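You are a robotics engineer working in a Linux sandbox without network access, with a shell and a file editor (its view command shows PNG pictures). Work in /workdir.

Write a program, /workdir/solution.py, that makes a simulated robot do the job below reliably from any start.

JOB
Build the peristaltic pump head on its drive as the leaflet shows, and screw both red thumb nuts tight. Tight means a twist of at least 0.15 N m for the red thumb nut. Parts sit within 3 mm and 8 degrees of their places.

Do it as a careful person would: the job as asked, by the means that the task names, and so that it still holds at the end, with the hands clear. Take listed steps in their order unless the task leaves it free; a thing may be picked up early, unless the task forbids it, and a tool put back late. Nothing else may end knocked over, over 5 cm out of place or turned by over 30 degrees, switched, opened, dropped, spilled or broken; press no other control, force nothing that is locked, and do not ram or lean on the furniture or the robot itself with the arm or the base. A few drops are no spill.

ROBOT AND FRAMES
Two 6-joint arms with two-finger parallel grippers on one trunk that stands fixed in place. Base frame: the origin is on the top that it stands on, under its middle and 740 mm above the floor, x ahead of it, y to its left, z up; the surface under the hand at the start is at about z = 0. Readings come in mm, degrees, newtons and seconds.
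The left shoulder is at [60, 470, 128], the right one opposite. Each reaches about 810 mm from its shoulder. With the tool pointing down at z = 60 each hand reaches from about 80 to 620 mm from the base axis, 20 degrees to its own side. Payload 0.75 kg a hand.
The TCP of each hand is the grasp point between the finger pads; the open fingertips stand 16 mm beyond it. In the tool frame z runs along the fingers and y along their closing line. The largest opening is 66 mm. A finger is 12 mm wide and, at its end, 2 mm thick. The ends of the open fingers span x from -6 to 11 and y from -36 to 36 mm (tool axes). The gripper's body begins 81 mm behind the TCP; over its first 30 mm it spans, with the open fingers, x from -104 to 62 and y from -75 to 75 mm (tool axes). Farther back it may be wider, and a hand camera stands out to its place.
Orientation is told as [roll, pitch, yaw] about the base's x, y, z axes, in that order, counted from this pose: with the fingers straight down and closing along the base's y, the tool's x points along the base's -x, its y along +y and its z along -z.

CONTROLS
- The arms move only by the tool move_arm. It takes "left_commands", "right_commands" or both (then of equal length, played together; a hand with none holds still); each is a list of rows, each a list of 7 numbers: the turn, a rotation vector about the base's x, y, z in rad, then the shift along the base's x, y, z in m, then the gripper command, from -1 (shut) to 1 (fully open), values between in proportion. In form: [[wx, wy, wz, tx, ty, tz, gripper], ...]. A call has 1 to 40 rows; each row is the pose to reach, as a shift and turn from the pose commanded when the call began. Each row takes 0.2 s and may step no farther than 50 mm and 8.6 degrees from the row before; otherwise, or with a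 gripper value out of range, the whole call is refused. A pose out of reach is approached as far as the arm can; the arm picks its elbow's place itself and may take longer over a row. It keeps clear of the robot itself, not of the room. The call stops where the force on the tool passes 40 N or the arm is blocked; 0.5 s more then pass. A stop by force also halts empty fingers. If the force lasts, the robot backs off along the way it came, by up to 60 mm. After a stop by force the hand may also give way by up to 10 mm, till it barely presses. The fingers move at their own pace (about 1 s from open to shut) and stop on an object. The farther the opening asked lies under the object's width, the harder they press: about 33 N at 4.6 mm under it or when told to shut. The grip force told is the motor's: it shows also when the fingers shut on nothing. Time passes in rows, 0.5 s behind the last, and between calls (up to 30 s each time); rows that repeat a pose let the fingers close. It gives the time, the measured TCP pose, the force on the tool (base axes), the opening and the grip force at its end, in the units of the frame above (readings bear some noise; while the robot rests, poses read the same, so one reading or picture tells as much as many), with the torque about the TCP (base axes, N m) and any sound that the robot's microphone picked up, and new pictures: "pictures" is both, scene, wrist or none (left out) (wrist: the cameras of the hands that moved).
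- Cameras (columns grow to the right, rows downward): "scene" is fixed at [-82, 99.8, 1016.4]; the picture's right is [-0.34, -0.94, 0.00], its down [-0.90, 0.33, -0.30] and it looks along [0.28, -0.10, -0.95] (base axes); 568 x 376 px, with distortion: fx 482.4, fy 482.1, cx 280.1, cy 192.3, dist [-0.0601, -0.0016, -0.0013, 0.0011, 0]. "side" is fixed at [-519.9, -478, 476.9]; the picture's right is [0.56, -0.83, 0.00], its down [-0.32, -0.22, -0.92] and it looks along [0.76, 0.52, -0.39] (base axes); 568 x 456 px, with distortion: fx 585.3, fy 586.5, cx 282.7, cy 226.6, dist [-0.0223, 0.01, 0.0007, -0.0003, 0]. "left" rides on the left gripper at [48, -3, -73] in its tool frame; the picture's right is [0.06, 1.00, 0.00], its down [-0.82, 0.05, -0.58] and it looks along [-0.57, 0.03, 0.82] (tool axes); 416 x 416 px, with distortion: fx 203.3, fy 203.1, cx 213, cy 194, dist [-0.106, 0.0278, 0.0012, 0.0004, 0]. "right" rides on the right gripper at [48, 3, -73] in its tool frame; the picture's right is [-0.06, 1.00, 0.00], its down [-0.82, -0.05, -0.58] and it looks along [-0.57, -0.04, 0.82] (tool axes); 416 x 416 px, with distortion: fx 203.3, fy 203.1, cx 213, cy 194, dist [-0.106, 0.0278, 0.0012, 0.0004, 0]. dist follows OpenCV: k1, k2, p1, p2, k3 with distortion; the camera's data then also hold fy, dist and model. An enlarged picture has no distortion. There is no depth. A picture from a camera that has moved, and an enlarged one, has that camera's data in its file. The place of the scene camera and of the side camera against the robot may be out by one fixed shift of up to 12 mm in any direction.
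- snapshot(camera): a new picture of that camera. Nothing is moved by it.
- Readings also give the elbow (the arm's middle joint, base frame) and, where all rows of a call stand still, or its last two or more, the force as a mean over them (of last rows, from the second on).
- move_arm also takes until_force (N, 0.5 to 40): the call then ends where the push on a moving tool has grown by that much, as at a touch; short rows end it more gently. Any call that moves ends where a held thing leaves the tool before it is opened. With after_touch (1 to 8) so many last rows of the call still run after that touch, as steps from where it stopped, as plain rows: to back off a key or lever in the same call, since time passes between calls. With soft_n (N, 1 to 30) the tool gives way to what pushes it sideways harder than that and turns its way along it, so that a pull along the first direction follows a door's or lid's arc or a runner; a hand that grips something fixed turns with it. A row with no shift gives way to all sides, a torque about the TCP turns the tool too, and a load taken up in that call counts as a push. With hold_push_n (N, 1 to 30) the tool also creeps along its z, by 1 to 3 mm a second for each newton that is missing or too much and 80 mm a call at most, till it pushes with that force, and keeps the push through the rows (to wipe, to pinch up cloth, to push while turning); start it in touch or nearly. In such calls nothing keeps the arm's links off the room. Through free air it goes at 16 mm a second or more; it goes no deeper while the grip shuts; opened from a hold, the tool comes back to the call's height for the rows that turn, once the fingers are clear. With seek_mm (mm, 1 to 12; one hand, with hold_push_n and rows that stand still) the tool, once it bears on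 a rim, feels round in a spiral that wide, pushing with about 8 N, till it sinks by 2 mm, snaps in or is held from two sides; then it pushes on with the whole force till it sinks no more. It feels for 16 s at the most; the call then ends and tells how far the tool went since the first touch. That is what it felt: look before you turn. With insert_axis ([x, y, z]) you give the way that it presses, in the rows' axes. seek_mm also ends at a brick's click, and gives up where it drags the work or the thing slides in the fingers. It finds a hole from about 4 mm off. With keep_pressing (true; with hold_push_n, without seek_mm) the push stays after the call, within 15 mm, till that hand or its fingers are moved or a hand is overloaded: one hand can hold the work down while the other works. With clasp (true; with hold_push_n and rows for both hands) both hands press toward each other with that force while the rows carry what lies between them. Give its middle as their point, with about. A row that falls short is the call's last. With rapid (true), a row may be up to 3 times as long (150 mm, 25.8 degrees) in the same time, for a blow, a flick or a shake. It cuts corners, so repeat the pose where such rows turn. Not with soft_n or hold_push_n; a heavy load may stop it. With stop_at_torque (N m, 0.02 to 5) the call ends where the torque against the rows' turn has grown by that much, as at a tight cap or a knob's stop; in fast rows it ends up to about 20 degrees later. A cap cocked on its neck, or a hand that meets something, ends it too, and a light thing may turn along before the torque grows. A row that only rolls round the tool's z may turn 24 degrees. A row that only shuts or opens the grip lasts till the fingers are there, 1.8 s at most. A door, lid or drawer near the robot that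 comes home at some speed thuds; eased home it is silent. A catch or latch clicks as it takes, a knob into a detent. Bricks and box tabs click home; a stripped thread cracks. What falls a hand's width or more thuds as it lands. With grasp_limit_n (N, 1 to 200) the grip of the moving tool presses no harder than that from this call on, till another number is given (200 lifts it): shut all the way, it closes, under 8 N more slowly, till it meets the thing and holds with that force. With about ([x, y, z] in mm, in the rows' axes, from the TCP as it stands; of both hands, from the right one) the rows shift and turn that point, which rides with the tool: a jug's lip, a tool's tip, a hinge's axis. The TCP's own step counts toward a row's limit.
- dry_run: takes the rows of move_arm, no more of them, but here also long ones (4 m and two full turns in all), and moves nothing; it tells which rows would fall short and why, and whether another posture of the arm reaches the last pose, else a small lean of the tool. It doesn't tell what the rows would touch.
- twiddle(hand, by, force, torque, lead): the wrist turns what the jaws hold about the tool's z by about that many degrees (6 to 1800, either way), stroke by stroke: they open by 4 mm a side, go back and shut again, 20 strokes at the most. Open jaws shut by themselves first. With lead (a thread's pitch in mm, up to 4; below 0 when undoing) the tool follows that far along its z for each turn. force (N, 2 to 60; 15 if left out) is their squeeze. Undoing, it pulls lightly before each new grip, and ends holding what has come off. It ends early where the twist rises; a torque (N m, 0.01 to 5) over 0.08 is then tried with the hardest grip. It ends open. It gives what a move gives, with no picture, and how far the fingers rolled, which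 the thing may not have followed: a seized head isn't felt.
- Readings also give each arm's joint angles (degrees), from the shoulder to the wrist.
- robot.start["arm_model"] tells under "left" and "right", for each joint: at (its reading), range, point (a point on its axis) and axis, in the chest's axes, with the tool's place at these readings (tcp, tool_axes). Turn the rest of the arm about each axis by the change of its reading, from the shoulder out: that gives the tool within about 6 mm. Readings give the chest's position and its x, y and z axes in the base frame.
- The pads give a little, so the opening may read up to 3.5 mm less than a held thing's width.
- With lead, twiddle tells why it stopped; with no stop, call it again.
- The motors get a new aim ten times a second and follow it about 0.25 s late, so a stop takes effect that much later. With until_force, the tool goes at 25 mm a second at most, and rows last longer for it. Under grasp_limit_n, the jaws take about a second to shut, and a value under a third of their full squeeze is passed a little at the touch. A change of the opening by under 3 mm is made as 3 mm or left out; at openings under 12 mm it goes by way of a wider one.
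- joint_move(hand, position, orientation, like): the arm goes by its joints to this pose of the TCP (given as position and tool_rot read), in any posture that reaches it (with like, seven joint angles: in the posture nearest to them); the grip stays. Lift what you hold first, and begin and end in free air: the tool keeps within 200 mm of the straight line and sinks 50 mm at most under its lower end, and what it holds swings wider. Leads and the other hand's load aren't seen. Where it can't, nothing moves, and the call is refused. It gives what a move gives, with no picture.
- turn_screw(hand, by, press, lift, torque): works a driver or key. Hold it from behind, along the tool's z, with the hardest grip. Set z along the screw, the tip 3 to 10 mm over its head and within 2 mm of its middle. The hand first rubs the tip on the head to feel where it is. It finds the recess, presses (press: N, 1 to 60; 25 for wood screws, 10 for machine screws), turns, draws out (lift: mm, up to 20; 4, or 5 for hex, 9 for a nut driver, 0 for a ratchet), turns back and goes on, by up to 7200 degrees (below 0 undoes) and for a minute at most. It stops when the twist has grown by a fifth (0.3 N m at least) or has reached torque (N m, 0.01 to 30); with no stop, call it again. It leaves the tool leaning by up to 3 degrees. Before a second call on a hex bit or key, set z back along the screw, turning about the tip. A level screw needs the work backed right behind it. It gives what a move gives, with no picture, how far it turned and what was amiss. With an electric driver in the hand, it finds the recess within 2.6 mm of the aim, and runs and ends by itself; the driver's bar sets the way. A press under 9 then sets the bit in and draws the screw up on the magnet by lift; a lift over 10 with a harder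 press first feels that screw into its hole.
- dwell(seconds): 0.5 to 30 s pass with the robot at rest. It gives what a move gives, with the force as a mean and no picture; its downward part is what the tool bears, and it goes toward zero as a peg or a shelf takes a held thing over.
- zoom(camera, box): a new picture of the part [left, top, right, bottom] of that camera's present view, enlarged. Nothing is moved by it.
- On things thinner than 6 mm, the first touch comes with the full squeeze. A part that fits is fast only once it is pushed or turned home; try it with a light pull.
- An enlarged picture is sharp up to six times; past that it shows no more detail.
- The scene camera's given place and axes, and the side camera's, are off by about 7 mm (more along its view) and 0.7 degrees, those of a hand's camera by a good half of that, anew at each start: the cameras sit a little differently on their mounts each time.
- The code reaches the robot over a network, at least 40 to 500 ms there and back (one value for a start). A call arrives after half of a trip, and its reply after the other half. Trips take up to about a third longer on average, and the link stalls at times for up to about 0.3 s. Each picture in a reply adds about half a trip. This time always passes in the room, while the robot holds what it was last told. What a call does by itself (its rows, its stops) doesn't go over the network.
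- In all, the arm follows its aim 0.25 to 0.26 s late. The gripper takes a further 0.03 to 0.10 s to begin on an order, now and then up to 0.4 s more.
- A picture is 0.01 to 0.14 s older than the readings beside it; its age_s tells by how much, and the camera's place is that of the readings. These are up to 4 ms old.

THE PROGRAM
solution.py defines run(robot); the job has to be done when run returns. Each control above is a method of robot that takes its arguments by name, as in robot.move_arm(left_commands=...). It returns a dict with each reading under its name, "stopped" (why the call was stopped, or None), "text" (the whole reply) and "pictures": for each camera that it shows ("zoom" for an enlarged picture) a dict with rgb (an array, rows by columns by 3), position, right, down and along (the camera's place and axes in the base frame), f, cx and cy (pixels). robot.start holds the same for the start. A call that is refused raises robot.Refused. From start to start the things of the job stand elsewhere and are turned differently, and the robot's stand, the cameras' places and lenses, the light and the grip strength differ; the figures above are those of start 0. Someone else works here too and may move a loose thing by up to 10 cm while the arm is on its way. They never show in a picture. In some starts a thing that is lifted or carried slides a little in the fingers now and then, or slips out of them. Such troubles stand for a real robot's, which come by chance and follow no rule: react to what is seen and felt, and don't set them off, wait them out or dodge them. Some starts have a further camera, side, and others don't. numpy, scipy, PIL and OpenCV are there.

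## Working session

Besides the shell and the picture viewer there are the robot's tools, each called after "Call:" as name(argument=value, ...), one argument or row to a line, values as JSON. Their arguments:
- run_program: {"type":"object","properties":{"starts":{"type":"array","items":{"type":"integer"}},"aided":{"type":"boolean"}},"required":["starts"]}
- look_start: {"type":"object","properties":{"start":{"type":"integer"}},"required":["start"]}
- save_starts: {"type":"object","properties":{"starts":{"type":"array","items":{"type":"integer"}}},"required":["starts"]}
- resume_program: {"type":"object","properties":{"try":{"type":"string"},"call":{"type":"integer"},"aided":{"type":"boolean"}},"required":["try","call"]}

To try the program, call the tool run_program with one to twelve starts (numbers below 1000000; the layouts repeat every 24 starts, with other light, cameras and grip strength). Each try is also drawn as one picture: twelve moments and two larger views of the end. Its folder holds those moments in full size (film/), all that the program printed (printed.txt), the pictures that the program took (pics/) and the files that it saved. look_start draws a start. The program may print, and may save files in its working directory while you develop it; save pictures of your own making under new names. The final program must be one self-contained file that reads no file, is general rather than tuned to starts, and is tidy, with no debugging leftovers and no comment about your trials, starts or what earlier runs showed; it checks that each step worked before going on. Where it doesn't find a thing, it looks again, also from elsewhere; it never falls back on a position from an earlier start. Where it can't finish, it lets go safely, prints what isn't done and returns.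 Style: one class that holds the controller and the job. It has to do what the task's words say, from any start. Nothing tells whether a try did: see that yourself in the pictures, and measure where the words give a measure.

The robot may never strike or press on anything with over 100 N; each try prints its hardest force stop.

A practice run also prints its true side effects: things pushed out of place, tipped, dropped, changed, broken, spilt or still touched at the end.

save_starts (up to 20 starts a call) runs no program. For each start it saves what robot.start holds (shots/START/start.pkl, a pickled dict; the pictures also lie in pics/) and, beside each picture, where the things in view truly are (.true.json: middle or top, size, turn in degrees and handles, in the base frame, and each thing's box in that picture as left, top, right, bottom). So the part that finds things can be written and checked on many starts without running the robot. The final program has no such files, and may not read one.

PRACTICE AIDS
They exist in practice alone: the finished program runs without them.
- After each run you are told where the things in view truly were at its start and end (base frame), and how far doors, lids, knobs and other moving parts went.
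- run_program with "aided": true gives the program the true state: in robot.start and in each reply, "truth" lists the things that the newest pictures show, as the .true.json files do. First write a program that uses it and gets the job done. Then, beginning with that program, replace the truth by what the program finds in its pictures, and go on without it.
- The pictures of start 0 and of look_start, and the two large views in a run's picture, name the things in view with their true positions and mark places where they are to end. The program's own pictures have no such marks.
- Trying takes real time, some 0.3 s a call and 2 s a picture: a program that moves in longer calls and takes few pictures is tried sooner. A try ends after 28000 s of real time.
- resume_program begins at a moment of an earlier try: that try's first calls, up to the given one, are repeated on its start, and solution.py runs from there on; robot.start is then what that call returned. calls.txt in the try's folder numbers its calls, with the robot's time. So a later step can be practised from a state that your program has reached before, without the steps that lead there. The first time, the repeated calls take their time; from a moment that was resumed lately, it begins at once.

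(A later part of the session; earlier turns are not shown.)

```bash
cd /workdir && cat src/0_head.py src/a_vision.py
```

```text
"""Builds the peristaltic pump head on its drive and tightens both thumb nuts."""

from functools import lru_cache
from itertools import product
from types import SimpleNamespace

import cv2
import numpy as np
from scipy.ndimage import gaussian_filter1d
from scipy.optimize import least_squares
from scipy.spatial.transform import Rotation

UP = np.array([0.0, 0.0, 1.0])


# ---------------------------------------------------------------- frames and cameras

def frame(rot=None, pos=(0.0, 0.0, 0.0)):
    """A 4 x 4 pose from a rotation matrix and a position."""
    pose = np.eye(4)
    if rot is not None:
        pose[:3, :3] = rot
    pose[:3, 3] = pos
    return pose


def turn(vector):
    return cv2.Rodrigues(np.array(vector, float))[0]


def turn_of(rot):
    return Rotation.from_matrix(rot).as_rotvec()


def about_z(degrees):
    return turn([0.0, 0.0, np.radians(degrees)])


def inverse(pose):
    return np.linalg.inv(pose)


def carry(pose, points):
    return np.asarray(points, float) @ pose[:3, :3].T + pose[:3, 3]


def yaw_of(pose):
    return np.degrees(np.arctan2(pose[1, 0] - pose[0, 1], pose[0, 0] + pose[1, 1]))


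def tilt_of(pose):
    return np.degrees(np.arccos(np.clip(pose[2, 2], -1.0, 1.0)))


def wrap(angle, period=360.0):
    return (angle + period / 2) % period - period / 2


def unit(vector):
    vector = np.asarray(vector, float)
    return vector / (np.linalg.norm(vector, axis=-1, keepdims=True) + 1e-12)


def cross(a, b):
    return np.array([a[1] * b[2] - a[2] * b[1], a[2] * b[0] - a[0] * b[2], a[0] * b[1] - a[1] * b[0]])


def swing_between(start, end):
    """The shortest turn from one direction to another."""
    axis = cross(start, end)
    return unit(axis) * np.arctan2(np.linalg.norm(axis), np.dot(start, end))


def gap(start, end):
    """The shift and the turn from one pose to another."""
    return np.concatenate([end[:3, 3] - start[:3, 3], turn_of(end[:3, :3] @ start[:3, :3].T)])


def view_of(picture):
    """A picture with its lens data and its camera's pose (columns: right, down, along)."""
    axes = np.column_stack([picture["right"], picture["down"], picture["along"]])
    left, _, right = np.linalg.svd(axes)
    dist = picture.get("dist")
    return SimpleNamespace(
        rgb=np.asarray(picture["rgb"], np.float32), pose=frame(left @ right, picture["position"]),
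        focal=np.array([picture["f"], picture.get("fy") or picture["f"]], float),
        centre=np.array([picture["cx"], picture["cy"]], float),
        dist=np.zeros(5) if dist is None else np.asarray(dist, float), screens=[], masks=None)


def project(view, points):
    """Pixels of points; those behind or far beside the camera land far outside the picture."""
    local = (np.asarray(points, float) - view.pose[:3, 3]) @ view.pose[:3, :3]
    depth = np.maximum(local[..., 2], 1e-3)
    x, y = np.clip(local[..., 0] / depth, -3, 3), np.clip(local[..., 1] / depth, -3, 3)
    k1, k2, p1, p2, k3 = view.dist
    r2 = np.minimum(x * x + y * y, 2.5)
    radial = 1 + r2 * (k1 + r2 * (k2 + r2 * k3))
    bent = np.stack([x * radial + 2 * p1 * x * y + p2 * (r2 + 2 * x * x),
                     y * radial + p1 * (r2 + 2 * y * y) + 2 * p2 * x * y], axis=-1)
    return bent * view.focal + view.centre


def rays(view, pixels):
    """Unit directions of the sight lines through pixels."""
    matrix = np.array([[view.focal[0], 0, view.centre[0]], [0, view.focal[1], view.centre[1]], [0, 0, 1]])
    flat = cv2.undistortPoints(np.asarray(pixels, float).reshape(-1, 1, 2), matrix, view.dist).reshape(-1, 2)
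    return unit(np.column_stack([flat, np.ones(len(flat))]) @ view.pose[:3, :3].T)


def on_level(view, pixels, height):
    """Where the sight lines through pixels meet a level plane."""
    ways = rays(view, pixels)
    return view.pose[:3, 3] + ways * ((height - view.pose[2, 3]) / np.minimum(ways[:, 2], -1e-3))[:, None]


def in_picture(view, pixels, margin=0.0):
    rows, columns = view.rgb.shape[:2]
    return ((pixels[..., 0] > margin) & (pixels[..., 0] < columns - 1 - margin)
            & (pixels[..., 1] > margin) & (pixels[..., 1] < rows - 1 - margin))


def sampled(image, pixels, border=cv2.BORDER_CONSTANT):
    """An image's values at a table of pixels."""
    return cv2.remap(image, pixels.astype(np.float32), None, cv2.INTER_LINEAR, borderMode=border)


# ---------------------------------------------------------------- shapes
# A shape is a set of edge samples, each with the normals of the two faces that meet there,
# plus the round walls whose outline depends on the viewpoint, and solids that hide things.
# An edge's tint is the colour direction in which the part stands out from its surroundings.
# Wide searches use a rough shape without the fine detail, where there is one.

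ANY, BLUE, RED, BRASS, DARK, LIGHT, GREY = range(7)
TINTS = np.array([[0, 0, 0], [0, -1, 1], [1, -1, 0], [1, 0, -1], [-0.3, -0.5, -0.2], [1, 0, 0], [2, -2, 0]], float)


def new_shape():
    return SimpleNamespace(edges=[], walls=[], solids=[], hollows=[], rough=None)


def solid(kind, z0, z1, bottom, top=None):
    """A box (x0, x1, y0, y1), a cone (x, y, radius) or a half ring (inner, outer), which may taper."""
    return kind, z0, z1, np.array(bottom, float), None if top is None else np.subtract(top, bottom)


def add_edge(shape, points, along, normal_a, normal_b, tint, crease):
    count = len(points)
    columns = [np.broadcast_to(np.asarray(v, float), (count, 3)) for v in (points, along, normal_a, normal_b)]
    shape.edges.append(np.column_stack(columns + [np.full(count, tint), np.full(count, float(crease))]))


def add_ring(shape, centre, before, corner, after, tint, crease=False, span=(0.0, 360.0)):
    """The circular edge at one corner (r, z) of a turned profile that has its material on the left."""
    count = int((24 if corner[0] < 6 else 56 if corner[0] < 15 else 112) * (span[1] - span[0]) / 360)
    angle = np.radians(span[0] + (np.arange(count) + 0.5) * (span[1] - span[0]) / count)
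    out = np.column_stack([np.cos(angle), np.sin(angle), np.zeros(count)])
    normals = []
    for start, end in ((before, corner), (corner, after)):
        step = unit(np.subtract(end, start))
        normals.append(out * step[1] - UP * step[0])
    add_edge(shape, out * corner[0] + [centre[0], centre[1], corner[1]], np.cross(UP, out), *normals, tint, crease)


def add_line(shape, start, end, normal_a, normal_b, tint, crease=False, pitch=2.0):
    start, end = np.asarray(start, float), np.asarray(end, float)
    count = int(max(4, round(np.linalg.norm(end - start) / pitch)))
    share = ((np.arange(count) + 0.5) / count)[:, None]
    add_edge(shape, start + share * (end - start), unit(end - start), normal_a, normal_b, tint, crease)


def add_turned(shape, centre, profile, tint, creases=(), bare=()):
    """An upright turned solid; its profile (r, z) runs from the bottom outward, up and back inward."""
    for i in range(1, len(profile) - 1):
        if i not in bare:
            add_ring(shape, centre, *profile[i - 1:i + 2], tint, i in creases)
    for (r0, z0), (r1, z1) in zip(profile, profile[1:]):
        if z1 > z0:
            shape.solids.append(solid("cone", z0, z1, (*centre, r0), None if r0 == r1 else (*centre, r1)))
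            if r0 == r1 and z1 - z0 > 3:
                shape.walls.append((centre[0], centre[1], r0, z0, z1, tint))


def add_pin(shape, centre, radius, foot, top, chamfer):
    profile = [(0, foot), (radius, foot), (radius, top - chamfer), (radius - chamfer, top), (0, top)]
    add_turned(shape, centre, profile, ANY, creases=(2, 3), bare=(1,))


def add_bore(shape, centre, radius, sink, top, tint=ANY):
    """The mouth of a countersunk hole."""
    profile = [(radius + 2 * sink, top), (radius + sink, top), (radius, top - sink), (radius, top - 2 * sink)]
    add_ring(shape, centre, *profile[1:], tint, True)
    shape.hollows.append(solid("cone", top - sink, top + 1e-3, (*centre, radius), (*centre, radius + sink)))


def distance(solids, points):
    """About how far points lie outside the solids; negative inside."""
    x, y, z = points[..., 0], points[..., 1], points[..., 2]
    least = np.full(x.shape, np.inf)
    for kind, z0, z1, size, taper in solids:
        if taper is not None:
            share = np.clip((z - z0) / (z1 - z0), 0, 1)
            size = [start + share * change if change else start for start, change in zip(size, taper)]
        if kind == "box":
            aside = np.maximum(np.maximum(size[0] - x, x - size[1]), np.maximum(size[2] - y, y - size[3]))
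        elif kind == "cone":
            aside = np.hypot(x - size[0], y - size[1]) - size[2]
        else:
            radius = np.hypot(x, y)
            aside = np.maximum(np.maximum(size[0] - radius, radius - size[1]), -y)
        least = np.minimum(least, np.maximum(aside, np.maximum(z0 - z, z - z1)))
    return least


def skin(solids, pitch):
    """Points on the solids' sides, about pitch apart."""
    def spaced(start, end, length):
        return np.linspace(start, end, int(np.ceil(length / pitch)) + 1)

    points = []
    for kind, z0, z1, bottom, taper in solids:
        for z in spaced(z0, z1, z1 - z0):
            size = bottom if taper is None else bottom + taper * (z - z0) / (z1 - z0)
            if kind == "box":
                xs, ys = spaced(*size[:2], size[1] - size[0]), spaced(*size[2:], size[3] - size[2])
                points += [(x, y, z) for x in xs for y in ys if z in (z0, z1) or x in size[:2] or y in size[2:]]
            elif kind == "cone":
                points += [(size[0] + size[2] * np.cos(a), size[1] + size[2] * np.sin(a), z)
                           for a in spaced(0, 2 * np.pi, 2 * np.pi * size[2] + pitch)[1:]]
            else:
                points += [(r * np.cos(a), r * np.sin(a), z) for r in size for a in spaced(0, np.pi, np.pi * r)]
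    return np.array(points)


def finished(shape, pitch=6.0):
    """The shape with its skin and the ball that holds it."""
    shape.skin = skin(shape.solids, pitch)
    shape.middle = (shape.skin.min(0) + shape.skin.max(0)) / 2
    shape.radius = np.linalg.norm(shape.skin - shape.middle, axis=1).max()
    return shape


def body(*solids, pitch=20.0):
    shape = new_shape()
    shape.solids += solids
    return finished(shape, pitch)


def stacked(*layers):
    """Shapes, each raised by a height, as one shape."""
    whole = new_shape()
    for shape, lift in layers:
        whole.edges += [edge + lift * np.eye(edge.shape[1])[2] for edge in shape.edges]
        whole.walls += [(x, y, radius, z0 + lift, z1 + lift, tint) for x, y, radius, z0, z1, tint in shape.walls]
        whole.solids += [(kind, z0 + lift, z1 + lift, *sizes) for kind, z0, z1, *sizes in shape.solids]
        whole.hollows += [(kind, z0 + lift, z1 + lift, *sizes) for kind, z0, z1, *sizes in shape.hollows]
    if layers[0][0].rough:
        whole.rough = stacked(*((shape.rough or shape, lift) for shape, lift in layers))
    return finished(whole)


def outline(shape, eye):
    """Edge samples for an eye in the shape's frame: place, direction, outward normal, tint, and which count."""
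    table = np.vstack(shape.edges)
    points, along, normal_a, normal_b = (table[:, i:i + 3] for i in (0, 3, 6, 9))
    sight = unit(eye - points)
    front_a, front_b = (normal_a * sight).sum(1), (normal_b * sight).sum(1)
    contour = front_a * front_b < 0
    counts = contour | ((table[:, 13] > 0) & (front_a > 0) & (front_b > 0))
    parts = [(points, along, normal_a + normal_b, np.where(contour, table[:, 12], ANY), counts)]
    for x, y, radius, z0, z1, tint in shape.walls:
        toward = eye[:2] - (x, y)
        spread = np.arccos(min(1.0, radius / (np.linalg.norm(toward) + 1e-9)))
        for angle in np.arctan2(toward[1], toward[0]) + np.array([spread, -spread]):
            out = np.array([np.cos(angle), np.sin(angle), 0.0])
            heights = np.linspace(z0, z1, 12)[1:-1]
            each = np.ones((10, 1))
            parts.append((out * radius + [x, y, 0] + heights[:, None] * UP, each * UP, each * out,
                          np.full(10, tint), np.full(10, spread > 0.5)))
    points, along, out, tint, counts = (np.concatenate(column) for column in zip(*parts))
    return points, along, out, tint.astype(int), counts


SIGHT_STEPS = np.concatenate([np.arange(0.7, 8, 1.2), np.arange(9, 30, 2.0), np.arange(30, 90, 4.0)])


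def self_hidden(shape, points, eye):
    if not shape.solids:
        return np.zeros(len(points), bool)
    path = points[:, None] + unit(eye - points)[:, None] * SIGHT_STEPS[SIGHT_STEPS < 2 * shape.radius, None]
    return ((distance(shape.solids, path) < -0.03) & (distance(shape.hollows, path) > 0.03)).any(1)


def screened(points, eye, screens):
    """Which points are hidden from an eye by screens, (shape, pose, margin) each."""
    blocked = np.zeros(len(points), bool)
    ways, lengths = unit(eye - points), np.linalg.norm(eye - points, axis=1)
    for shape, pose, margin in screens:
        toward, radius = carry(pose, shape.middle) - points, shape.radius + margin
        along = (toward * ways).sum(1)
        near = ~blocked & (along > -radius) & (np.linalg.norm(toward - along[:, None] * ways, axis=1) < radius)
        if near.any():
            steps = np.clip(along[near, None] + np.arange(-radius, radius, 2.0), 0, lengths[near, None])
            path = points[near, None] + ways[near, None] * steps[..., None]
            blocked[near] = (distance(shape.solids, carry(inverse(pose), path)) < margin).any(1)
    return blocked


# ---------------------------------------------------------------- fitting shapes to pictures

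def find_edges(view, pixels, normals, tints, reach):
    """Distance along each normal to the likeliest edge within reach, and that edge's strength."""
    steps = np.arange(-reach - 3, reach + 4, dtype=float)
    sideways = np.column_stack([-normals[:, 1], normals[:, 0]])
    lines = pixels[:, None] + steps[:, None] * normals[:, None]
    profile = sum(sampled(view.rgb, lines + shift * sideways[:, None], cv2.BORDER_REPLICATE)
                  for shift in (-1.2, 0.0, 1.2)) / 3
    slopes = []
    for values in (np.log(profile + 14.0), profile):
        rise = -gaussian_filter1d(values, 0.9, axis=1, order=1, mode="nearest")
        tinted = np.einsum("nmc,nc->nm", rise, TINTS[tints])
        slopes.append(np.where((tints == ANY)[:, None], np.sqrt((rise ** 2).mean(2)), np.maximum(tinted, 0)))
    relative, plain = slopes
    peak = np.zeros(relative.shape, bool)
    peak[:, 3:-3] = (relative[:, 3:-3] >= relative[:, 2:-4]) & (relative[:, 3:-3] > relative[:, 4:-2])
    best = np.argmax(peak * np.sqrt(relative) * np.exp(-0.5 * (steps / (reach + 0.5)) ** 2), axis=1)
    each = np.arange(len(best))
    window = np.clip(best[:, None] + np.arange(-2, 3), 0, len(steps) - 1)
    mass = plain[each[:, None], window]
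    mass = np.maximum(mass - 0.4 * mass.max(1, keepdims=True), 0) + 1e-9
    return (mass * steps[window]).sum(1) / mass.sum(1), relative[each, best] * peak[each, best]


def match_edges(shape, pose, view, reach, screens=()):
    """Pair the shape's visible edge samples with edges in a picture, within reach (mm)."""
    eye = carry(inverse(pose), view.pose[:3, 3])
    points, along, out, tints, counts = outline(shape, eye)
    index = np.flatnonzero(counts & in_picture(view, project(view, carry(pose, points)), 5))
    index = index[~screened(carry(pose, points[index]), view.pose[:3, 3], [*screens, *view.screens])]
    index = index[~self_hidden(shape, points[index], eye)]
    if len(index) < 3:
        return None
    points, along, out, tints = points[index], along[index], out[index], tints[index]
    pixels = project(view, carry(pose, points))
    tangent = unit(project(view, carry(pose, points + 0.1 * along)) - pixels)
    normals = np.column_stack([tangent[:, 1], -tangent[:, 0]])
    normals *= np.where(((project(view, carry(pose, points + 0.1 * out)) - pixels) * normals).sum(1) < 0, -1, 1)[:, None]
    scale = view.focal[0] / np.median(np.linalg.norm(points - eye, axis=1))
    reach = int(np.clip(round(reach * scale), 2, 60))
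    offsets, strength = find_edges(view, pixels, normals, tints, reach)
    return SimpleNamespace(view=view, points=points, normals=normals, reach=reach, slack=max(1.0, 0.3 * scale),
                           spots=pixels + offsets[:, None] * normals, weight=np.clip((strength - 0.008) / 0.03, 0, 1))


def misses(match, pose):
    return ((project(match.view, carry(pose, match.points)) - match.spots) * match.normals).sum(1)


def nudged(pose, step):
    return frame(turn(step[3:]) @ pose[:3, :3], pose[:3, 3] + step[:3])


def fit_shape(shape, guess, view, reaches, spread, screens=()):
    """Fit a shape's pose to a picture, narrowing the search through reaches (mm).

    spread tells how well the guess is known: mm along, then degrees about, the three axes.
    The result's share is the part of the visible outline that lies on an edge in the picture.
    """
    pose = guess.copy()
    prior = 1 / np.concatenate([spread[:3], np.radians(spread[3:])])
    probes = np.diag([0.01] * 3 + [1e-4] * 3)
    for reach in reaches:
        match = match_edges(shape.rough if shape.rough and reach > 2.5 else shape, pose, view, reach, screens)
        if match is None:
            return SimpleNamespace(pose=guess, share=0.0, count=0, error=np.array(spread, float), match=None)
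        miss = misses(match, pose)
        slope = np.column_stack([(misses(match, nudged(pose, probe)) - miss) / probe.sum() for probe in probes])
        for narrowing in (0.6, 0.4, 0.25, 0.2):
            width = max(0.6, narrowing * match.reach)
            weight = match.weight / (1 + (miss / (1.5 * width)) ** 2) ** 2 / (2.5 * width) ** 2
            firmness = np.diag(prior ** 2) + slope.T @ (slope * weight[:, None])
            pose = nudged(pose, np.linalg.solve(firmness, -prior ** 2 * gap(guess, pose) - slope.T @ (weight * miss)))
            miss = misses(match, pose)
    good = (np.abs(miss) < match.slack) & (match.weight > 0.25)
    error = np.sqrt(np.diag(np.linalg.inv(firmness))) * np.array([1, 1, 1] + [180 / np.pi] * 3)
    return SimpleNamespace(pose=pose, share=good.mean(), count=int(good.sum()), error=error, match=match)
```

```bash
cd /workdir && cat src/b_parts.py src/c_arms.py
```

```text
# ---------------------------------------------------------------- the parts (mm)

DECK = 66.0                      # height of the drive's top
COLLAR, SHAFT_TOP, STUD_TOP = DECK + 3.2, DECK + 49.7, DECK + 36.2
STUD, DOWELS = (0.0, 64.0), ((42.0, -26.0), (-42.0, -26.0))
PINS = ((21.0, 0.0), (0.0, 21.0), (-21.0, 0.0), (0.0, -21.0))
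ROTOR_DISC, ROTOR_HUB, ROTOR_PIN, NUT_NECK = 6.0, 25.7, 32.0, 4.5
SLAB = 6.0                       # height of the rest's slab


def disc_shape(radius, height, chamfer, tint):
    shape = new_shape()
    profile = [(0, 0), (radius - chamfer, 0), (radius, chamfer), (radius, height - chamfer),
               (radius - chamfer, height), (0, height)]
    add_turned(shape, (0, 0), profile, tint, creases=(3,))
    return finished(shape)


def rotor_shape():
    shape = disc_shape(29.0, ROTOR_DISC, 0.5, BLUE)
    shape.rough = disc_shape(29.0, ROTOR_DISC, 0.5, BLUE)
    add_turned(shape, (0, 0), [(0, ROTOR_DISC), (10.5, ROTOR_DISC), (10.5, ROTOR_HUB), (0, ROTOR_HUB)],
               ANY, creases=(2,), bare=(1,))
    shape.walls.pop()
    for quarter, pin in enumerate(PINS):
        add_pin(shape, pin, 2.5, ROTOR_DISC, ROTOR_PIN, 1.0)
        side = about_z(90 * quarter)
        add_line(shape, side @ [5.3, -4.5, ROTOR_HUB], side @ [5.3, 4.5, ROTOR_HUB], UP, -side[:, 0], ANY, True, 1.0)
    return finished(shape)


def plate_shape():
    shape = disc_shape(29.0, 8.0, 0.47, BLUE)
    shape.rough = disc_shape(29.0, 8.0, 0.47, BLUE)
    for pin in PINS:
        add_bore(shape, pin, 2.92, 0.95, 8.0)
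    add_bore(shape, (0, 0), 3.42, 0.95, 8.0)
    return finished(shape)


def roller_shape(tint):
    shape = disc_shape(8.0, 19.0, 0.6, tint)
    add_bore(shape, (0, 0), 2.73, 1.03, 19.0)
    return finished(shape)


def nut_shape():
    shape = new_shape()
    add_turned(shape, (0, 0), [(3.35, 0), (6.4, 0), (6.8, 0.4), (6.8, NUT_NECK), (0, NUT_NECK)], ANY, creases=(1,), bare=(3,))
    add_turned(shape, (0, 0), [(0, NUT_NECK), (9.55, NUT_NECK), (9.9, 4.85), (9.9, 13.65), (9.55, 14.0), (0, 14.0)],
               RED, creases=(1, 4))
    add_bore(shape, (0, 0), 3.35, 0.4, 14.0)
    add_ring(shape, (0, 0), (3.35, 2.0), (3.35, 1.0), (4.35, 0), ANY, True)
    add_ring(shape, (0, 0), (3.35, 1.0), (4.35, 0), (6.4, 0), ANY, True)
    shape.hollows.append(solid("cone", -1e-3, 1.0, (0, 0, 4.35), (0, 0, 3.35)))
    return finished(shape)


def cassette_shape():
    shape = new_shape()
    outer, inner, height, foot = 49.0, 35.0, 26.0, -35.9
    for level, face, profile in ((height, UP, [(outer, 0), (outer, height), (0, height)]),
                                 (0.0, -UP, [(0, 0), (outer, 0), (outer, height)])):
        on_top = level > 0
        add_line(shape, (-9, 76, level), (9, 76, level), face, (0, 1, 0), DARK, on_top)
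        for side, span in ((1, (0, 74)), (-1, (106, 180))):
            add_ring(shape, (0, 0), *profile, DARK, on_top, span)
            add_line(shape, (side * outer, foot, level), (side * outer, 0, level), face, (side, 0, 0), DARK, on_top)
            add_line(shape, (side * 12, 49, level), (side * 12, 72, level), face, (side, 0, 0), DARK, on_top)
            add_line(shape, (side * 48, foot, level), (side * 37, foot, level), face, (0, -1, 0), DARK, on_top)
    add_ring(shape, (0, 0), (outer, height), (inner, height), (inner, 0), ANY, True, (0, 180))
    for side, dowel in zip((1, -1), DOWELS):
        add_line(shape, (side * inner, -30, height), (side * inner, 0, height), UP, (-side, 0, 0), ANY, True)
        add_line(shape, (side * outer, foot, 1), (side * outer, foot, 25), (0, -1, 0), (side, 0, 0), DARK)
        add_bore(shape, dowel, 2.91, 1.0, height)
        shape.solids += [solid("box", 0, height, (*sorted((side * inner, side * outer)), foot, 0)),
                         solid("box", 12, 23, (*sorted((side * 28.5, side * inner)), foot - 14, 0))]
    add_bore(shape, STUD, 3.35, 1.0, height)
    shape.solids += [solid("arc", 0, height, (inner, outer)), solid("arc", 12, 20, (28.5, inner)),
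                     solid("box", 0, height, (-12, 12, 40, 76))]
    return finished(shape)


def housing_shape(profile):
    """The drive's box and collar; the profile (half width, z) runs from the bottom outward, up and back inward."""
    shape = new_shape()
    for quarter in range(4):
        out, along = about_z(90 * quarter).T[:2]
        for before, corner, after in zip(profile, profile[1:], profile[2:]):
            middle = out * (corner[0] + 6 * (quarter % 2)) + (0, 14, corner[1])
            normals = [out * step[1] - UP * step[0] for step in unit(np.diff([before, corner, after], axis=0))]
            on_deck = corner[1] == DECK
            add_line(shape, middle - 62 * along, middle + 62 * along, *normals, ANY if on_deck else GREY, on_deck, 3.0)
    add_turned(shape, (0, 0), [(0, DECK), (10.7, DECK), (10.7, COLLAR - 0.3), (10.4, COLLAR), (0, COLLAR)], BRASS)
    return shape


def drive_shape():
    """The drive, with its origin on the table under the shaft and its y toward the stud."""
    shape = housing_shape([(0, 5), (68, 5), (70, 9), (70, 59.5), (69.2, 61.6), (66.1, 64), (66.1, DECK), (0, DECK)])
    shape.rough = finished(housing_shape([(0, 5), (69.5, 5), (69, 63), (0, 63)]))
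    square, taper = DECK + 23.3, DECK + 26.2
    for quarter in range(4):
        side = about_z(90 * quarter)
        slope = side @ unit([2.9, 0, 1.8])
        add_line(shape, side @ [4.95, 4.95, COLLAR + 1], side @ [4.95, 4.95, square - 1], side[:, 0], side[:, 1], ANY, True)
        add_line(shape, side @ [4.95, -4, square], side @ [4.95, 4, square], side[:, 0], slope, ANY, True)
        add_line(shape, side @ [4.95, -4, COLLAR], side @ [4.95, 4, COLLAR], side[:, 0], UP, ANY, True)
    shape.solids += [solid("box", 9, 59.5, (-70, 70, -62, 90)), solid("box", 5, DECK, (-66, 66, -58, 86)),
                     solid("box", COLLAR, square, (-4.95, 4.95, -4.95, 4.95)),
                     solid("box", square, taper, (-3.2, 3.2, -3.2, 3.2))]
    add_pin(shape, (0, 0), 2.93, taper, SHAFT_TOP, 1.0)
    add_pin(shape, STUD, 2.93, DECK, STUD_TOP, 1.0)
    for dowel in DOWELS:
        add_pin(shape, dowel, 2.35, DECK, DECK + 14, 0.8)
    return finished(shape)


def mast_shape():
    """The robot's own trunk."""
    shape = new_shape()
    add_turned(shape, (0, 0), [(0, 0), (49, 0), (49, 45), (0, 45)], GREY)
    shape.solids += [solid("cone", 45, 64, (0, 0, 44)), solid("cone", 64, 86, (0, 0, 32)),
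                     solid("box", 86, 104, (-23, 23, -23, 23)), solid("cone", 104, 500, (0, 0, 19), (-155, 0, 24))]
    return finished(shape, 20.0)


def rest_shape():
    """The slab with two pedestals that the plate lies on."""
    shape = new_shape()
    for quarter in range(4):
        (out, along), (half, length) = about_z(90 * quarter).T[:2], ((84, 42), (42, 84))[quarter % 2]
        for level, face in ((0.0, -UP), (SLAB, UP)):
            middle = half * out + level * UP
            add_line(shape, middle - (length - 4) * along, middle + (length - 4) * along, out, face, GREY, pitch=4.0)
    shape.solids += [solid("box", 0, SLAB, (-84, 84, -42, 42))] + [solid("cone", SLAB, 18, (x, 0, 15)) for x in (44, -44)]
    return finished(shape, 20.0)


SHAPES = {
    "rotor": rotor_shape(), "plate": plate_shape(), "roller": roller_shape(LIGHT), "nut": nut_shape(),
    "held roller": roller_shape(ANY),
    "cassette": cassette_shape(), "drive": drive_shape(), "mast": mast_shape(), "rest": rest_shape(),
    "leaflet": body(solid("box", 0, 265, (-210, 210, -96, 96), (-210, 210, 48, 96))),
    "arm foot": body(solid("cone", 0, 22, (0, 0, 110)), solid("cone", 22, 85, (0, 0, 72)),
                     solid("cone", 85, 175, (0, 0, 50))),
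    "guard": body(solid("cone", 0, 88, (0, 0, 120))),       # round an arm's foot, where the robot may refuse to go
}
SHAPES["drive with plate"] = stacked(
    (SHAPES["drive"], 0.0), (SHAPES["rotor"].rough, COLLAR), (SHAPES["plate"].rough, COLLAR + ROTOR_HUB),
    (body(solid("cone", ROTOR_DISC, ROTOR_HUB, (0, 0, 28.0))), COLLAR))
SHAPES["drive with cassette"] = stacked((SHAPES["drive with plate"], 0.0), (SHAPES["cassette"], DECK))


def new_thing(kind, pose, doubt=0.0, loose=False):
    """Something in the room; doubt tells by how much (mm) it may be out of that pose."""
    return SimpleNamespace(kind=kind, shape=SHAPES[kind], pose=pose, doubt=doubt, loose=loose, strikes=0)


def middle_of(thing):
    return carry(thing.pose, thing.shape.middle)


def is_lying(pose):
    return 45 < tilt_of(pose) < 135


def upended(shape, pose):
    return pose @ frame(turn([np.pi, 0.0, 0.0]), 2 * shape.middle[2] * UP)


def likewise(part, pose):
    """Of the poses in which a part looks the same, one with its former top on top, and level if it lies on its side."""
    if part.kind in ("roller", "plate") and pose[:3, 2] @ (part.pose[:3, 2] + UP) < 0:
        pose = upended(part.shape, pose)
    if part.kind in ("roller", "nut") and is_lying(pose):
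        pose = pose @ frame(about_z(np.degrees(np.arctan2(pose[2, 1], pose[2, 0]))))
    return pose


def floor_under(point, things):
    """The height of the highest fixed thing below a point, or else of the table."""
    heights = np.arange(0.0, point[2])
    line = point * [1, 1, 0] + heights[:, None] * UP
    return max(heights[distance(thing.shape.solids, carry(inverse(thing.pose), line)) < 0.5].max(initial=0.0)
               for thing in things if not thing.loose)


def lowest(shape, pose):
    return carry(pose, shape.skin)[:, 2].min()




# ---------------------------------------------------------------- the arms

FINGERTIP, PAD, FULL_OPENING = 16.0, 3.9, 66.0       # tool z of the tips, tool x of their middle
DOWN = np.diag([-1.0, 1.0, -1.0])
# How far an arm may differ from its readings: six joints, its foot's shift and its foot's tilt.
ARM_SPREAD = np.concatenate([np.radians([1.5, 0.7, 0.7, 3.5, 2.5, 3.0]), [6.0, 4.0, 1.5], np.radians([0.35, 0.35])])


def new_arm(name, start):
    model = start["arm_model"][name]
    chest = frame(np.array(start["chest axes"], float).T, start["chest position"])
    moving = [i for i, (low, high) in enumerate(model["range"]) if high > low]
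    points = carry(chest, np.array(model["point"])[moving])
    tool = chest @ frame(Rotation.from_matrix(np.array(model["tool_axes"]).T).as_matrix(), model["tcp"])
    shoulder, elbow, wrist = points[1], points[2], points[4]
    arm = SimpleNamespace(
        name=name, side=np.sign(shoulder[1]), moving=moving, rest=np.radians(model["at"])[moving], points=points,
        axes=unit(np.array(model["axis"])[moving] @ chest[:3, :3].T), tool=tool, shoulder=shoulder,
        upper=np.linalg.norm(elbow - shoulder), fore=np.linalg.norm(wrist - elbow),
        hand=np.linalg.norm(tool[:3, 3] - wrist), errors=np.zeros(len(ARM_SPREAD)), asked=FULL_OPENING, load=None,
        guard=new_thing("guard", frame(None, shoulder * [1, 1, 0])),
        barred=[])                # poses of the tool that have come to nothing since a part was last taken
    take_readings(arm, start)
    arm.handed = np.sign(arm.axes[5] @ tool[:3, 2])
    arm.lead = np.minimum(*give(arm, arm.joints))
    arm.mount = inverse(arm.read) @ view_of(start["pictures"][name]).pose
    arm.lens = view_of(start["pictures"][name])
    return arm


def take_readings(arm, reply):
    rot = Rotation.from_euler("xyz", reply[arm.name + "_tool_rot"], degrees=True).as_matrix() @ DOWN
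    arm.read = frame(rot, reply[arm.name + "_position"])
    arm.joints = solve(arm, arm.read, np.radians(reply[arm.name + "_joint angles"])[arm.moving])
    arm.opening = reply[arm.name + "_gripper_width"]
    arm.force = np.array(reply[arm.name + "_ft_force"], float)
    arm.twist = reply[arm.name + "_moment"][2]


def forward(arm, joints):
    """The tool's pose at these joint angles, and how it moves with each of them."""
    chain, points, axes = np.eye(4), [], []
    for point, axis, angle in zip(arm.points, arm.axes, joints - arm.rest):
        points.append(chain[:3, :3] @ point + chain[:3, 3])
        axes.append(chain[:3, :3] @ axis)
        rot = turn(axis * angle)
        chain = chain @ frame(rot, point - rot @ point)
    pose = chain @ arm.tool
    return pose, np.vstack([np.cross(axes, pose[:3, 3] - np.array(points)).T, np.transpose(axes)])


def solve(arm, pose, joints):
    """The joint angles near the given ones that put the tool at a pose."""
    lengths = np.array([1, 1, 1, 200, 200, 200.0])
    for _ in range(12):
        now, slope = forward(arm, joints)
        miss, slope = gap(now, pose) * lengths, slope * lengths[:, None]
        if np.abs(miss).max() < 0.01:
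            break
        joints = joints + np.clip(np.linalg.solve(slope.T @ slope + 25 * np.eye(6), slope.T @ miss), -0.3, 0.3)
    return joints


def roll_of(arm):
    """The wrist's roll in degrees, which grows as the hand turns clockwise."""
    return arm.handed * np.degrees(arm.joints[5])


def rolled(arm, joints, degrees):
    return np.append(joints[:5], arm.handed * np.radians(degrees))


def foot_error(arm, errors):
    rot = turn([errors[9], errors[10], 0.0])
    return frame(rot, arm.shoulder - rot @ arm.shoulder + errors[6:9])


def true_pose(arm, joints=None, errors=None):
    """Where the tool really is at these joint readings."""
    joints = arm.joints if joints is None else joints
    errors = arm.errors if errors is None else errors
    return foot_error(arm, errors) @ forward(arm, joints + errors[:6])[0]


def joints_along(arm, poses):
    """What the joints will read along a path of true poses."""
    joints, stations = arm.joints + arm.errors[:6], []
    for pose in poses:
        joints = solve(arm, inverse(foot_error(arm, arm.errors)) @ pose, joints)
        stations.append(joints - arm.errors[:6])
    return stations


def give(arm, joints):
    """How far each joint sags past its aim, and how far the aim has to run ahead before the joint follows."""
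    reach = np.hypot(*(carry(forward(arm, joints)[0], [0, 0, -arm.hand]) - arm.shoulder)[:2])
    return np.radians([[0.0, 0.00316 * reach - 0.15, 0.37, 0.0, 0.0, 0.0], [0.13, 0.26 + 0.00192 * reach, 0.35, 0.1, 0.16, 0.19]])


def commands(arm, stations):
    """The commanded poses that take the joints through stations, from the present one on; the last aim; and
    where friction will let the joints come to rest."""
    lead, last, resting = arm.lead, arm.joints, arm.joints
    before = last + lead - give(arm, last)[0]
    poses = [forward(arm, before)[0]]
    for joints in stations:
        (sag, play), moves = give(arm, joints), np.abs(joints - last) > 1e-7
        lead, last = np.where(moves, np.clip(lead + 8 * (joints - last), -play, play), lead), joints
        aim, resting = last + lead - sag, np.clip(resting, last + lead - play, last + lead + play)
        shift, spin = np.split(gap(poses[-1], forward(arm, aim)[0]), 2)
        steps = [np.linalg.norm(shift) / 44, np.linalg.norm(spin) / 0.135] if moves[:5].any() else []
        count = 1 + int(max([*steps, abs(aim - before)[5] / (0.135 if steps else 0.4)]))
        poses += [forward(arm, between)[0] for between in np.linspace(before, aim, count + 1)[1:]]
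        before = aim
    return poses, last + lead, resting


def rows_of(poses, opening):
    """The rows that lead from the first of some commanded poses through the others."""
    grip, rows, last = float(np.clip(2 * opening / FULL_OPENING - 1, -1, 1)), [], np.zeros(3)
    for pose in poses[1:]:
        shift, spin = np.split(gap(poses[0], pose), 2)
        last = min(spin, spin - 2 * np.pi * unit(spin), key=lambda way: np.linalg.norm(way - last))
        rows.append([*last.tolist(), *(shift / 1000).tolist(), grip])
    return rows


def trimmed(arm, miss, point):
    """Joint readings that take up a small miss at a point of the tool, sparing the joints that stick most."""
    pose, slope = forward(arm, arm.joints + arm.errors[:6])
    slope[:3] += np.cross(slope[3:].T, pose[:3, :3] @ point).T
    weights = 1 / np.array([0.25, 0.25, 1.0, 0.01, 0.01, 0.007])
    slope, stiffness = slope * weights[:, None], np.diag(np.radians([2, 0.5, 1, 2, 2, 2]) ** -2.0)
    return arm.joints + np.linalg.solve(slope.T @ slope + stiffness, slope.T @ (miss * weights))


def posture(arm, pose):
    """How the arm stands, elbow up, with its tool at a pose (mm and degrees)."""
    shoulder = arm.shoulder + arm.errors[6:9]
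    wrist = pose[:3, 3] - arm.hand * pose[:3, 2]
    reach = wrist - shoulder
    span, heading = np.linalg.norm(reach), np.arctan2(reach[1], reach[0])
    across = np.array([-np.sin(heading), np.cos(heading), 0.0])
    raised = np.arccos(np.clip((arm.upper ** 2 + span ** 2 - arm.fore ** 2) / (2 * arm.upper * span), -1, 1))
    elbow = shoulder + turn(-raised * across) @ reach * arm.upper / span
    forearm = unit(wrist - elbow)
    hinge = unit(cross(forearm, pose[:3, 2]))
    return SimpleNamespace(
        shoulder=shoulder, elbow=elbow, wrist=wrist, span=span, heading=np.degrees(heading),
        bend=np.degrees(np.arccos(np.clip(forearm @ pose[:3, 2], -1, 1))),
        twist=np.degrees(np.arccos(np.clip(hinge @ across, -1, 1))),
        roll=np.degrees(np.arctan2(hinge @ pose[:3, 0], hinge @ pose[:3, 1])))


def strain(arm, pose):
    """How awkward a pose is for an arm: 0 is easy, and infinite is out of its reach."""
    stand = posture(arm, pose)
    spare = arm.upper + arm.fore - stand.span
    if spare < 12 or stand.span < 130 or not 15 < stand.bend < 119 or stand.twist > 75 or abs(stand.roll) > 158:
        return np.inf
    return (max(0.0, 45 - spare) / 12) ** 2 + (max(0.0, abs(stand.roll) - 100) / 40) ** 2 + (stand.twist / 45) ** 2


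def tool_pose(position, yaw, swing=(0.0, 0.0, 0.0)):
    return frame(turn(swing) @ about_z(yaw) @ DOWN, position)


def heading_of(tool):
    return yaw_of(tool[:3, :3] @ DOWN)


def glide(arm, start, goal, pace=30.0):
    """Poses along a straight line; the hand turns whichever way its wrist allows."""
    ends = []
    for pose in (start, goal):
        swing, stand = swing_between(-UP, pose[:3, 2]), posture(arm, pose)
        yaw = yaw_of(turn(-swing) @ pose[:3, :3] @ DOWN)
        heading = wrap(stand.heading + 90 * arm.side) - 90 * arm.side
        ends.append(np.concatenate([pose[:3, 3], swing, [heading - stand.roll + wrap(yaw - heading + stand.roll)]]))
    change = ends[1] - ends[0]
    count = max(np.linalg.norm(change[:3]) / pace, (np.degrees(np.linalg.norm(change[3:6])) + abs(change[6])) / 7)
    count = max(1, int(np.ceil(count)))
    return [tool_pose(at[:3], at[6], at[3:6]) for at in (ends[0] + change * (i + 1) / count for i in range(count))]


def finger_shape(opening):
    """The outline of the two fingers as the hand's camera sees it, in the tool's frame."""
    shape, sight = new_shape(), np.array([-4.0, 0.0, 9.0])
    for side in (1, -1):
        near, far, root, outer, flank = ((x, side * (opening / 2 + y), z) for x, y, z in (
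            (8.8, -0.05, 16), (-1.0, -0.15, 15.8), (-21.2, 5.55, -40), (8.8, 1.75, 16), (11.6, 7.85, 2)))
        for start, end, out, pitch in ((near, far, (0, -side, 0), 1.0), (far, root, (0, -side, 0), 2.0),
                                       (outer, flank, (1, 0, 0), 1.0)):
            step = unit(np.subtract(end, start))
            add_line(shape, start + step, end - step, out + sight, out - sight, DARK, pitch=pitch)
    return shape


def finger_solids(opening, side):
    """One finger, from its root to its tip, in the tool's frame."""
    levels = [(-75, -24, 24, 5, 28), (-50, -29, 30, 5, 28), (-37, -22, 22, 4, 26), (-14, -12, 15, 1, 15),
              (4, -6, 11.3, 0, 7), (FINGERTIP, -3, 9, 0, 2)]
    sizes = [(x0, x1, *sorted((side * (opening / 2 + y0), side * (opening / 2 + y1)))) for _, x0, x1, y0, y1 in levels]
    return [solid("box", levels[i][0], levels[i + 1][0], sizes[i], sizes[i + 1]) for i in range(len(levels) - 1)]


HAND_BODY = skin([solid("box", -96, -75, (-20, 20, -76, 76)), solid("box", -102, -96, (-36, 32, -76, 76)),
                  solid("box", -86, -75, (42, 63, -10, 10), (52, 55, -10, 10)), solid("box", -96, -95, (48, 52, -10, 10)),
                  solid("box", -121, -99, (-116, -39, -22, 22), (-105, -98, -22, 22)),
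                  solid("box", -141, -121, (-80, -39, -22, 22), (-116, -39, -22, 22)),
                  solid("cone", -215, -135, (0, 0, 42))], 11.0)


@lru_cache(maxsize=None)
def hand_shape(opening):
    """The fingers as screens, and the hand's skin with the room that each of its points needs."""
    fingers = [finger_solids(opening, side) for side in (1, -1)]
    points = np.vstack([skin(finger[3:], 3.5) for finger in fingers] + [skin(finger[:3], 10.0) for finger in fingers]
                       + [HAND_BODY])
    return SimpleNamespace(fingers=[body(*finger) for finger in fingers], skin=points,
                           room=np.interp(-points[:, 2], [-5, 20, 80], [0.0, 1.0, 5.0]))


def camera_mount(arm, view):
    """The camera's pose on the hand, from where a picture shows the fingers; None if they aren't made out."""
    shape = finger_shape(view.opening)
    view = SimpleNamespace(**{**vars(view), "pose": arm.mount, "screens": []})
    points, _, out, _, _ = outline(shape, arm.mount[:3, 3])
    points, out = points[points[:, 2] > -5], out[points[:, 2] > -5]
    shifts = np.stack(np.meshgrid(*[np.arange(-12.0, 13)] * 3), axis=-1).reshape(-1, 1, 3)
    light = np.log(cv2.GaussianBlur(view.rgb.mean(2), (0, 0), 1.5) + 15)
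    beside, within = (sampled(light, project(view, points + step * unit(out) + shifts)) for step in (1.5, -1.5))
    guess = frame(None, shifts[np.minimum(beside - within, 0.6).mean(1).argmax(), 0])
    fit = fit_shape(shape, guess, view, (2.0, 1.0, 0.6), (8, 8, 8, 0.6, 0.6, 0.6))
    return inverse(fit.pose) @ arm.mount if fit.share > 0.7 and fit.count > 50 else None


def calibrate(arms, sightings):
    """Set the arms' errors so that all sightings of the drive agree, and give the drive's pose."""
    def unpacked(values):
        errors = {arm.name: part * ARM_SPREAD for arm, part in zip(arms, values[3:].reshape(len(arms), -1))}
        return frame(about_z(values[2]), (values[0], values[1], 0.0)), errors

    def residuals(values):
        drive, errors = unpacked(values)
        return np.concatenate([values[3:]] + [
            gap(drive, true_pose(seen.arm, seen.joints, errors[seen.arm.name]) @ seen.in_tool) / seen.spread
            for seen in sightings])

    last = true_pose(sightings[-1].arm, sightings[-1].joints) @ sightings[-1].in_tool
    start = np.concatenate([last[:2, 3], [yaw_of(last)]] + [arm.errors / ARM_SPREAD for arm in arms])
    drive, errors = unpacked(least_squares(residuals, start, loss="soft_l1", f_scale=2.0).x)
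    for arm in arms:
        arm.errors = errors[arm.name]
    return drive


def sighting(view, fit):
    spread = np.hypot(fit.error, [0.4, 0.4, 0.4, 0.25, 0.25, 0.25])
    return SimpleNamespace(arm=view.arm, joints=view.joints, in_tool=inverse(view.tool) @ fit.pose,
                           spread=np.concatenate([spread[:3], np.radians(spread[3:])]))


def placed(view):
    """A hand camera's view, put where the arm's calibration says it was taken."""
    view.tool = true_pose(view.arm, view.joints)
    view.pose = view.tool @ view.arm.mount
    view.screens = [(finger, view.tool, 0.6) for finger in hand_shape(round(view.opening)).fingers]
    return view
```

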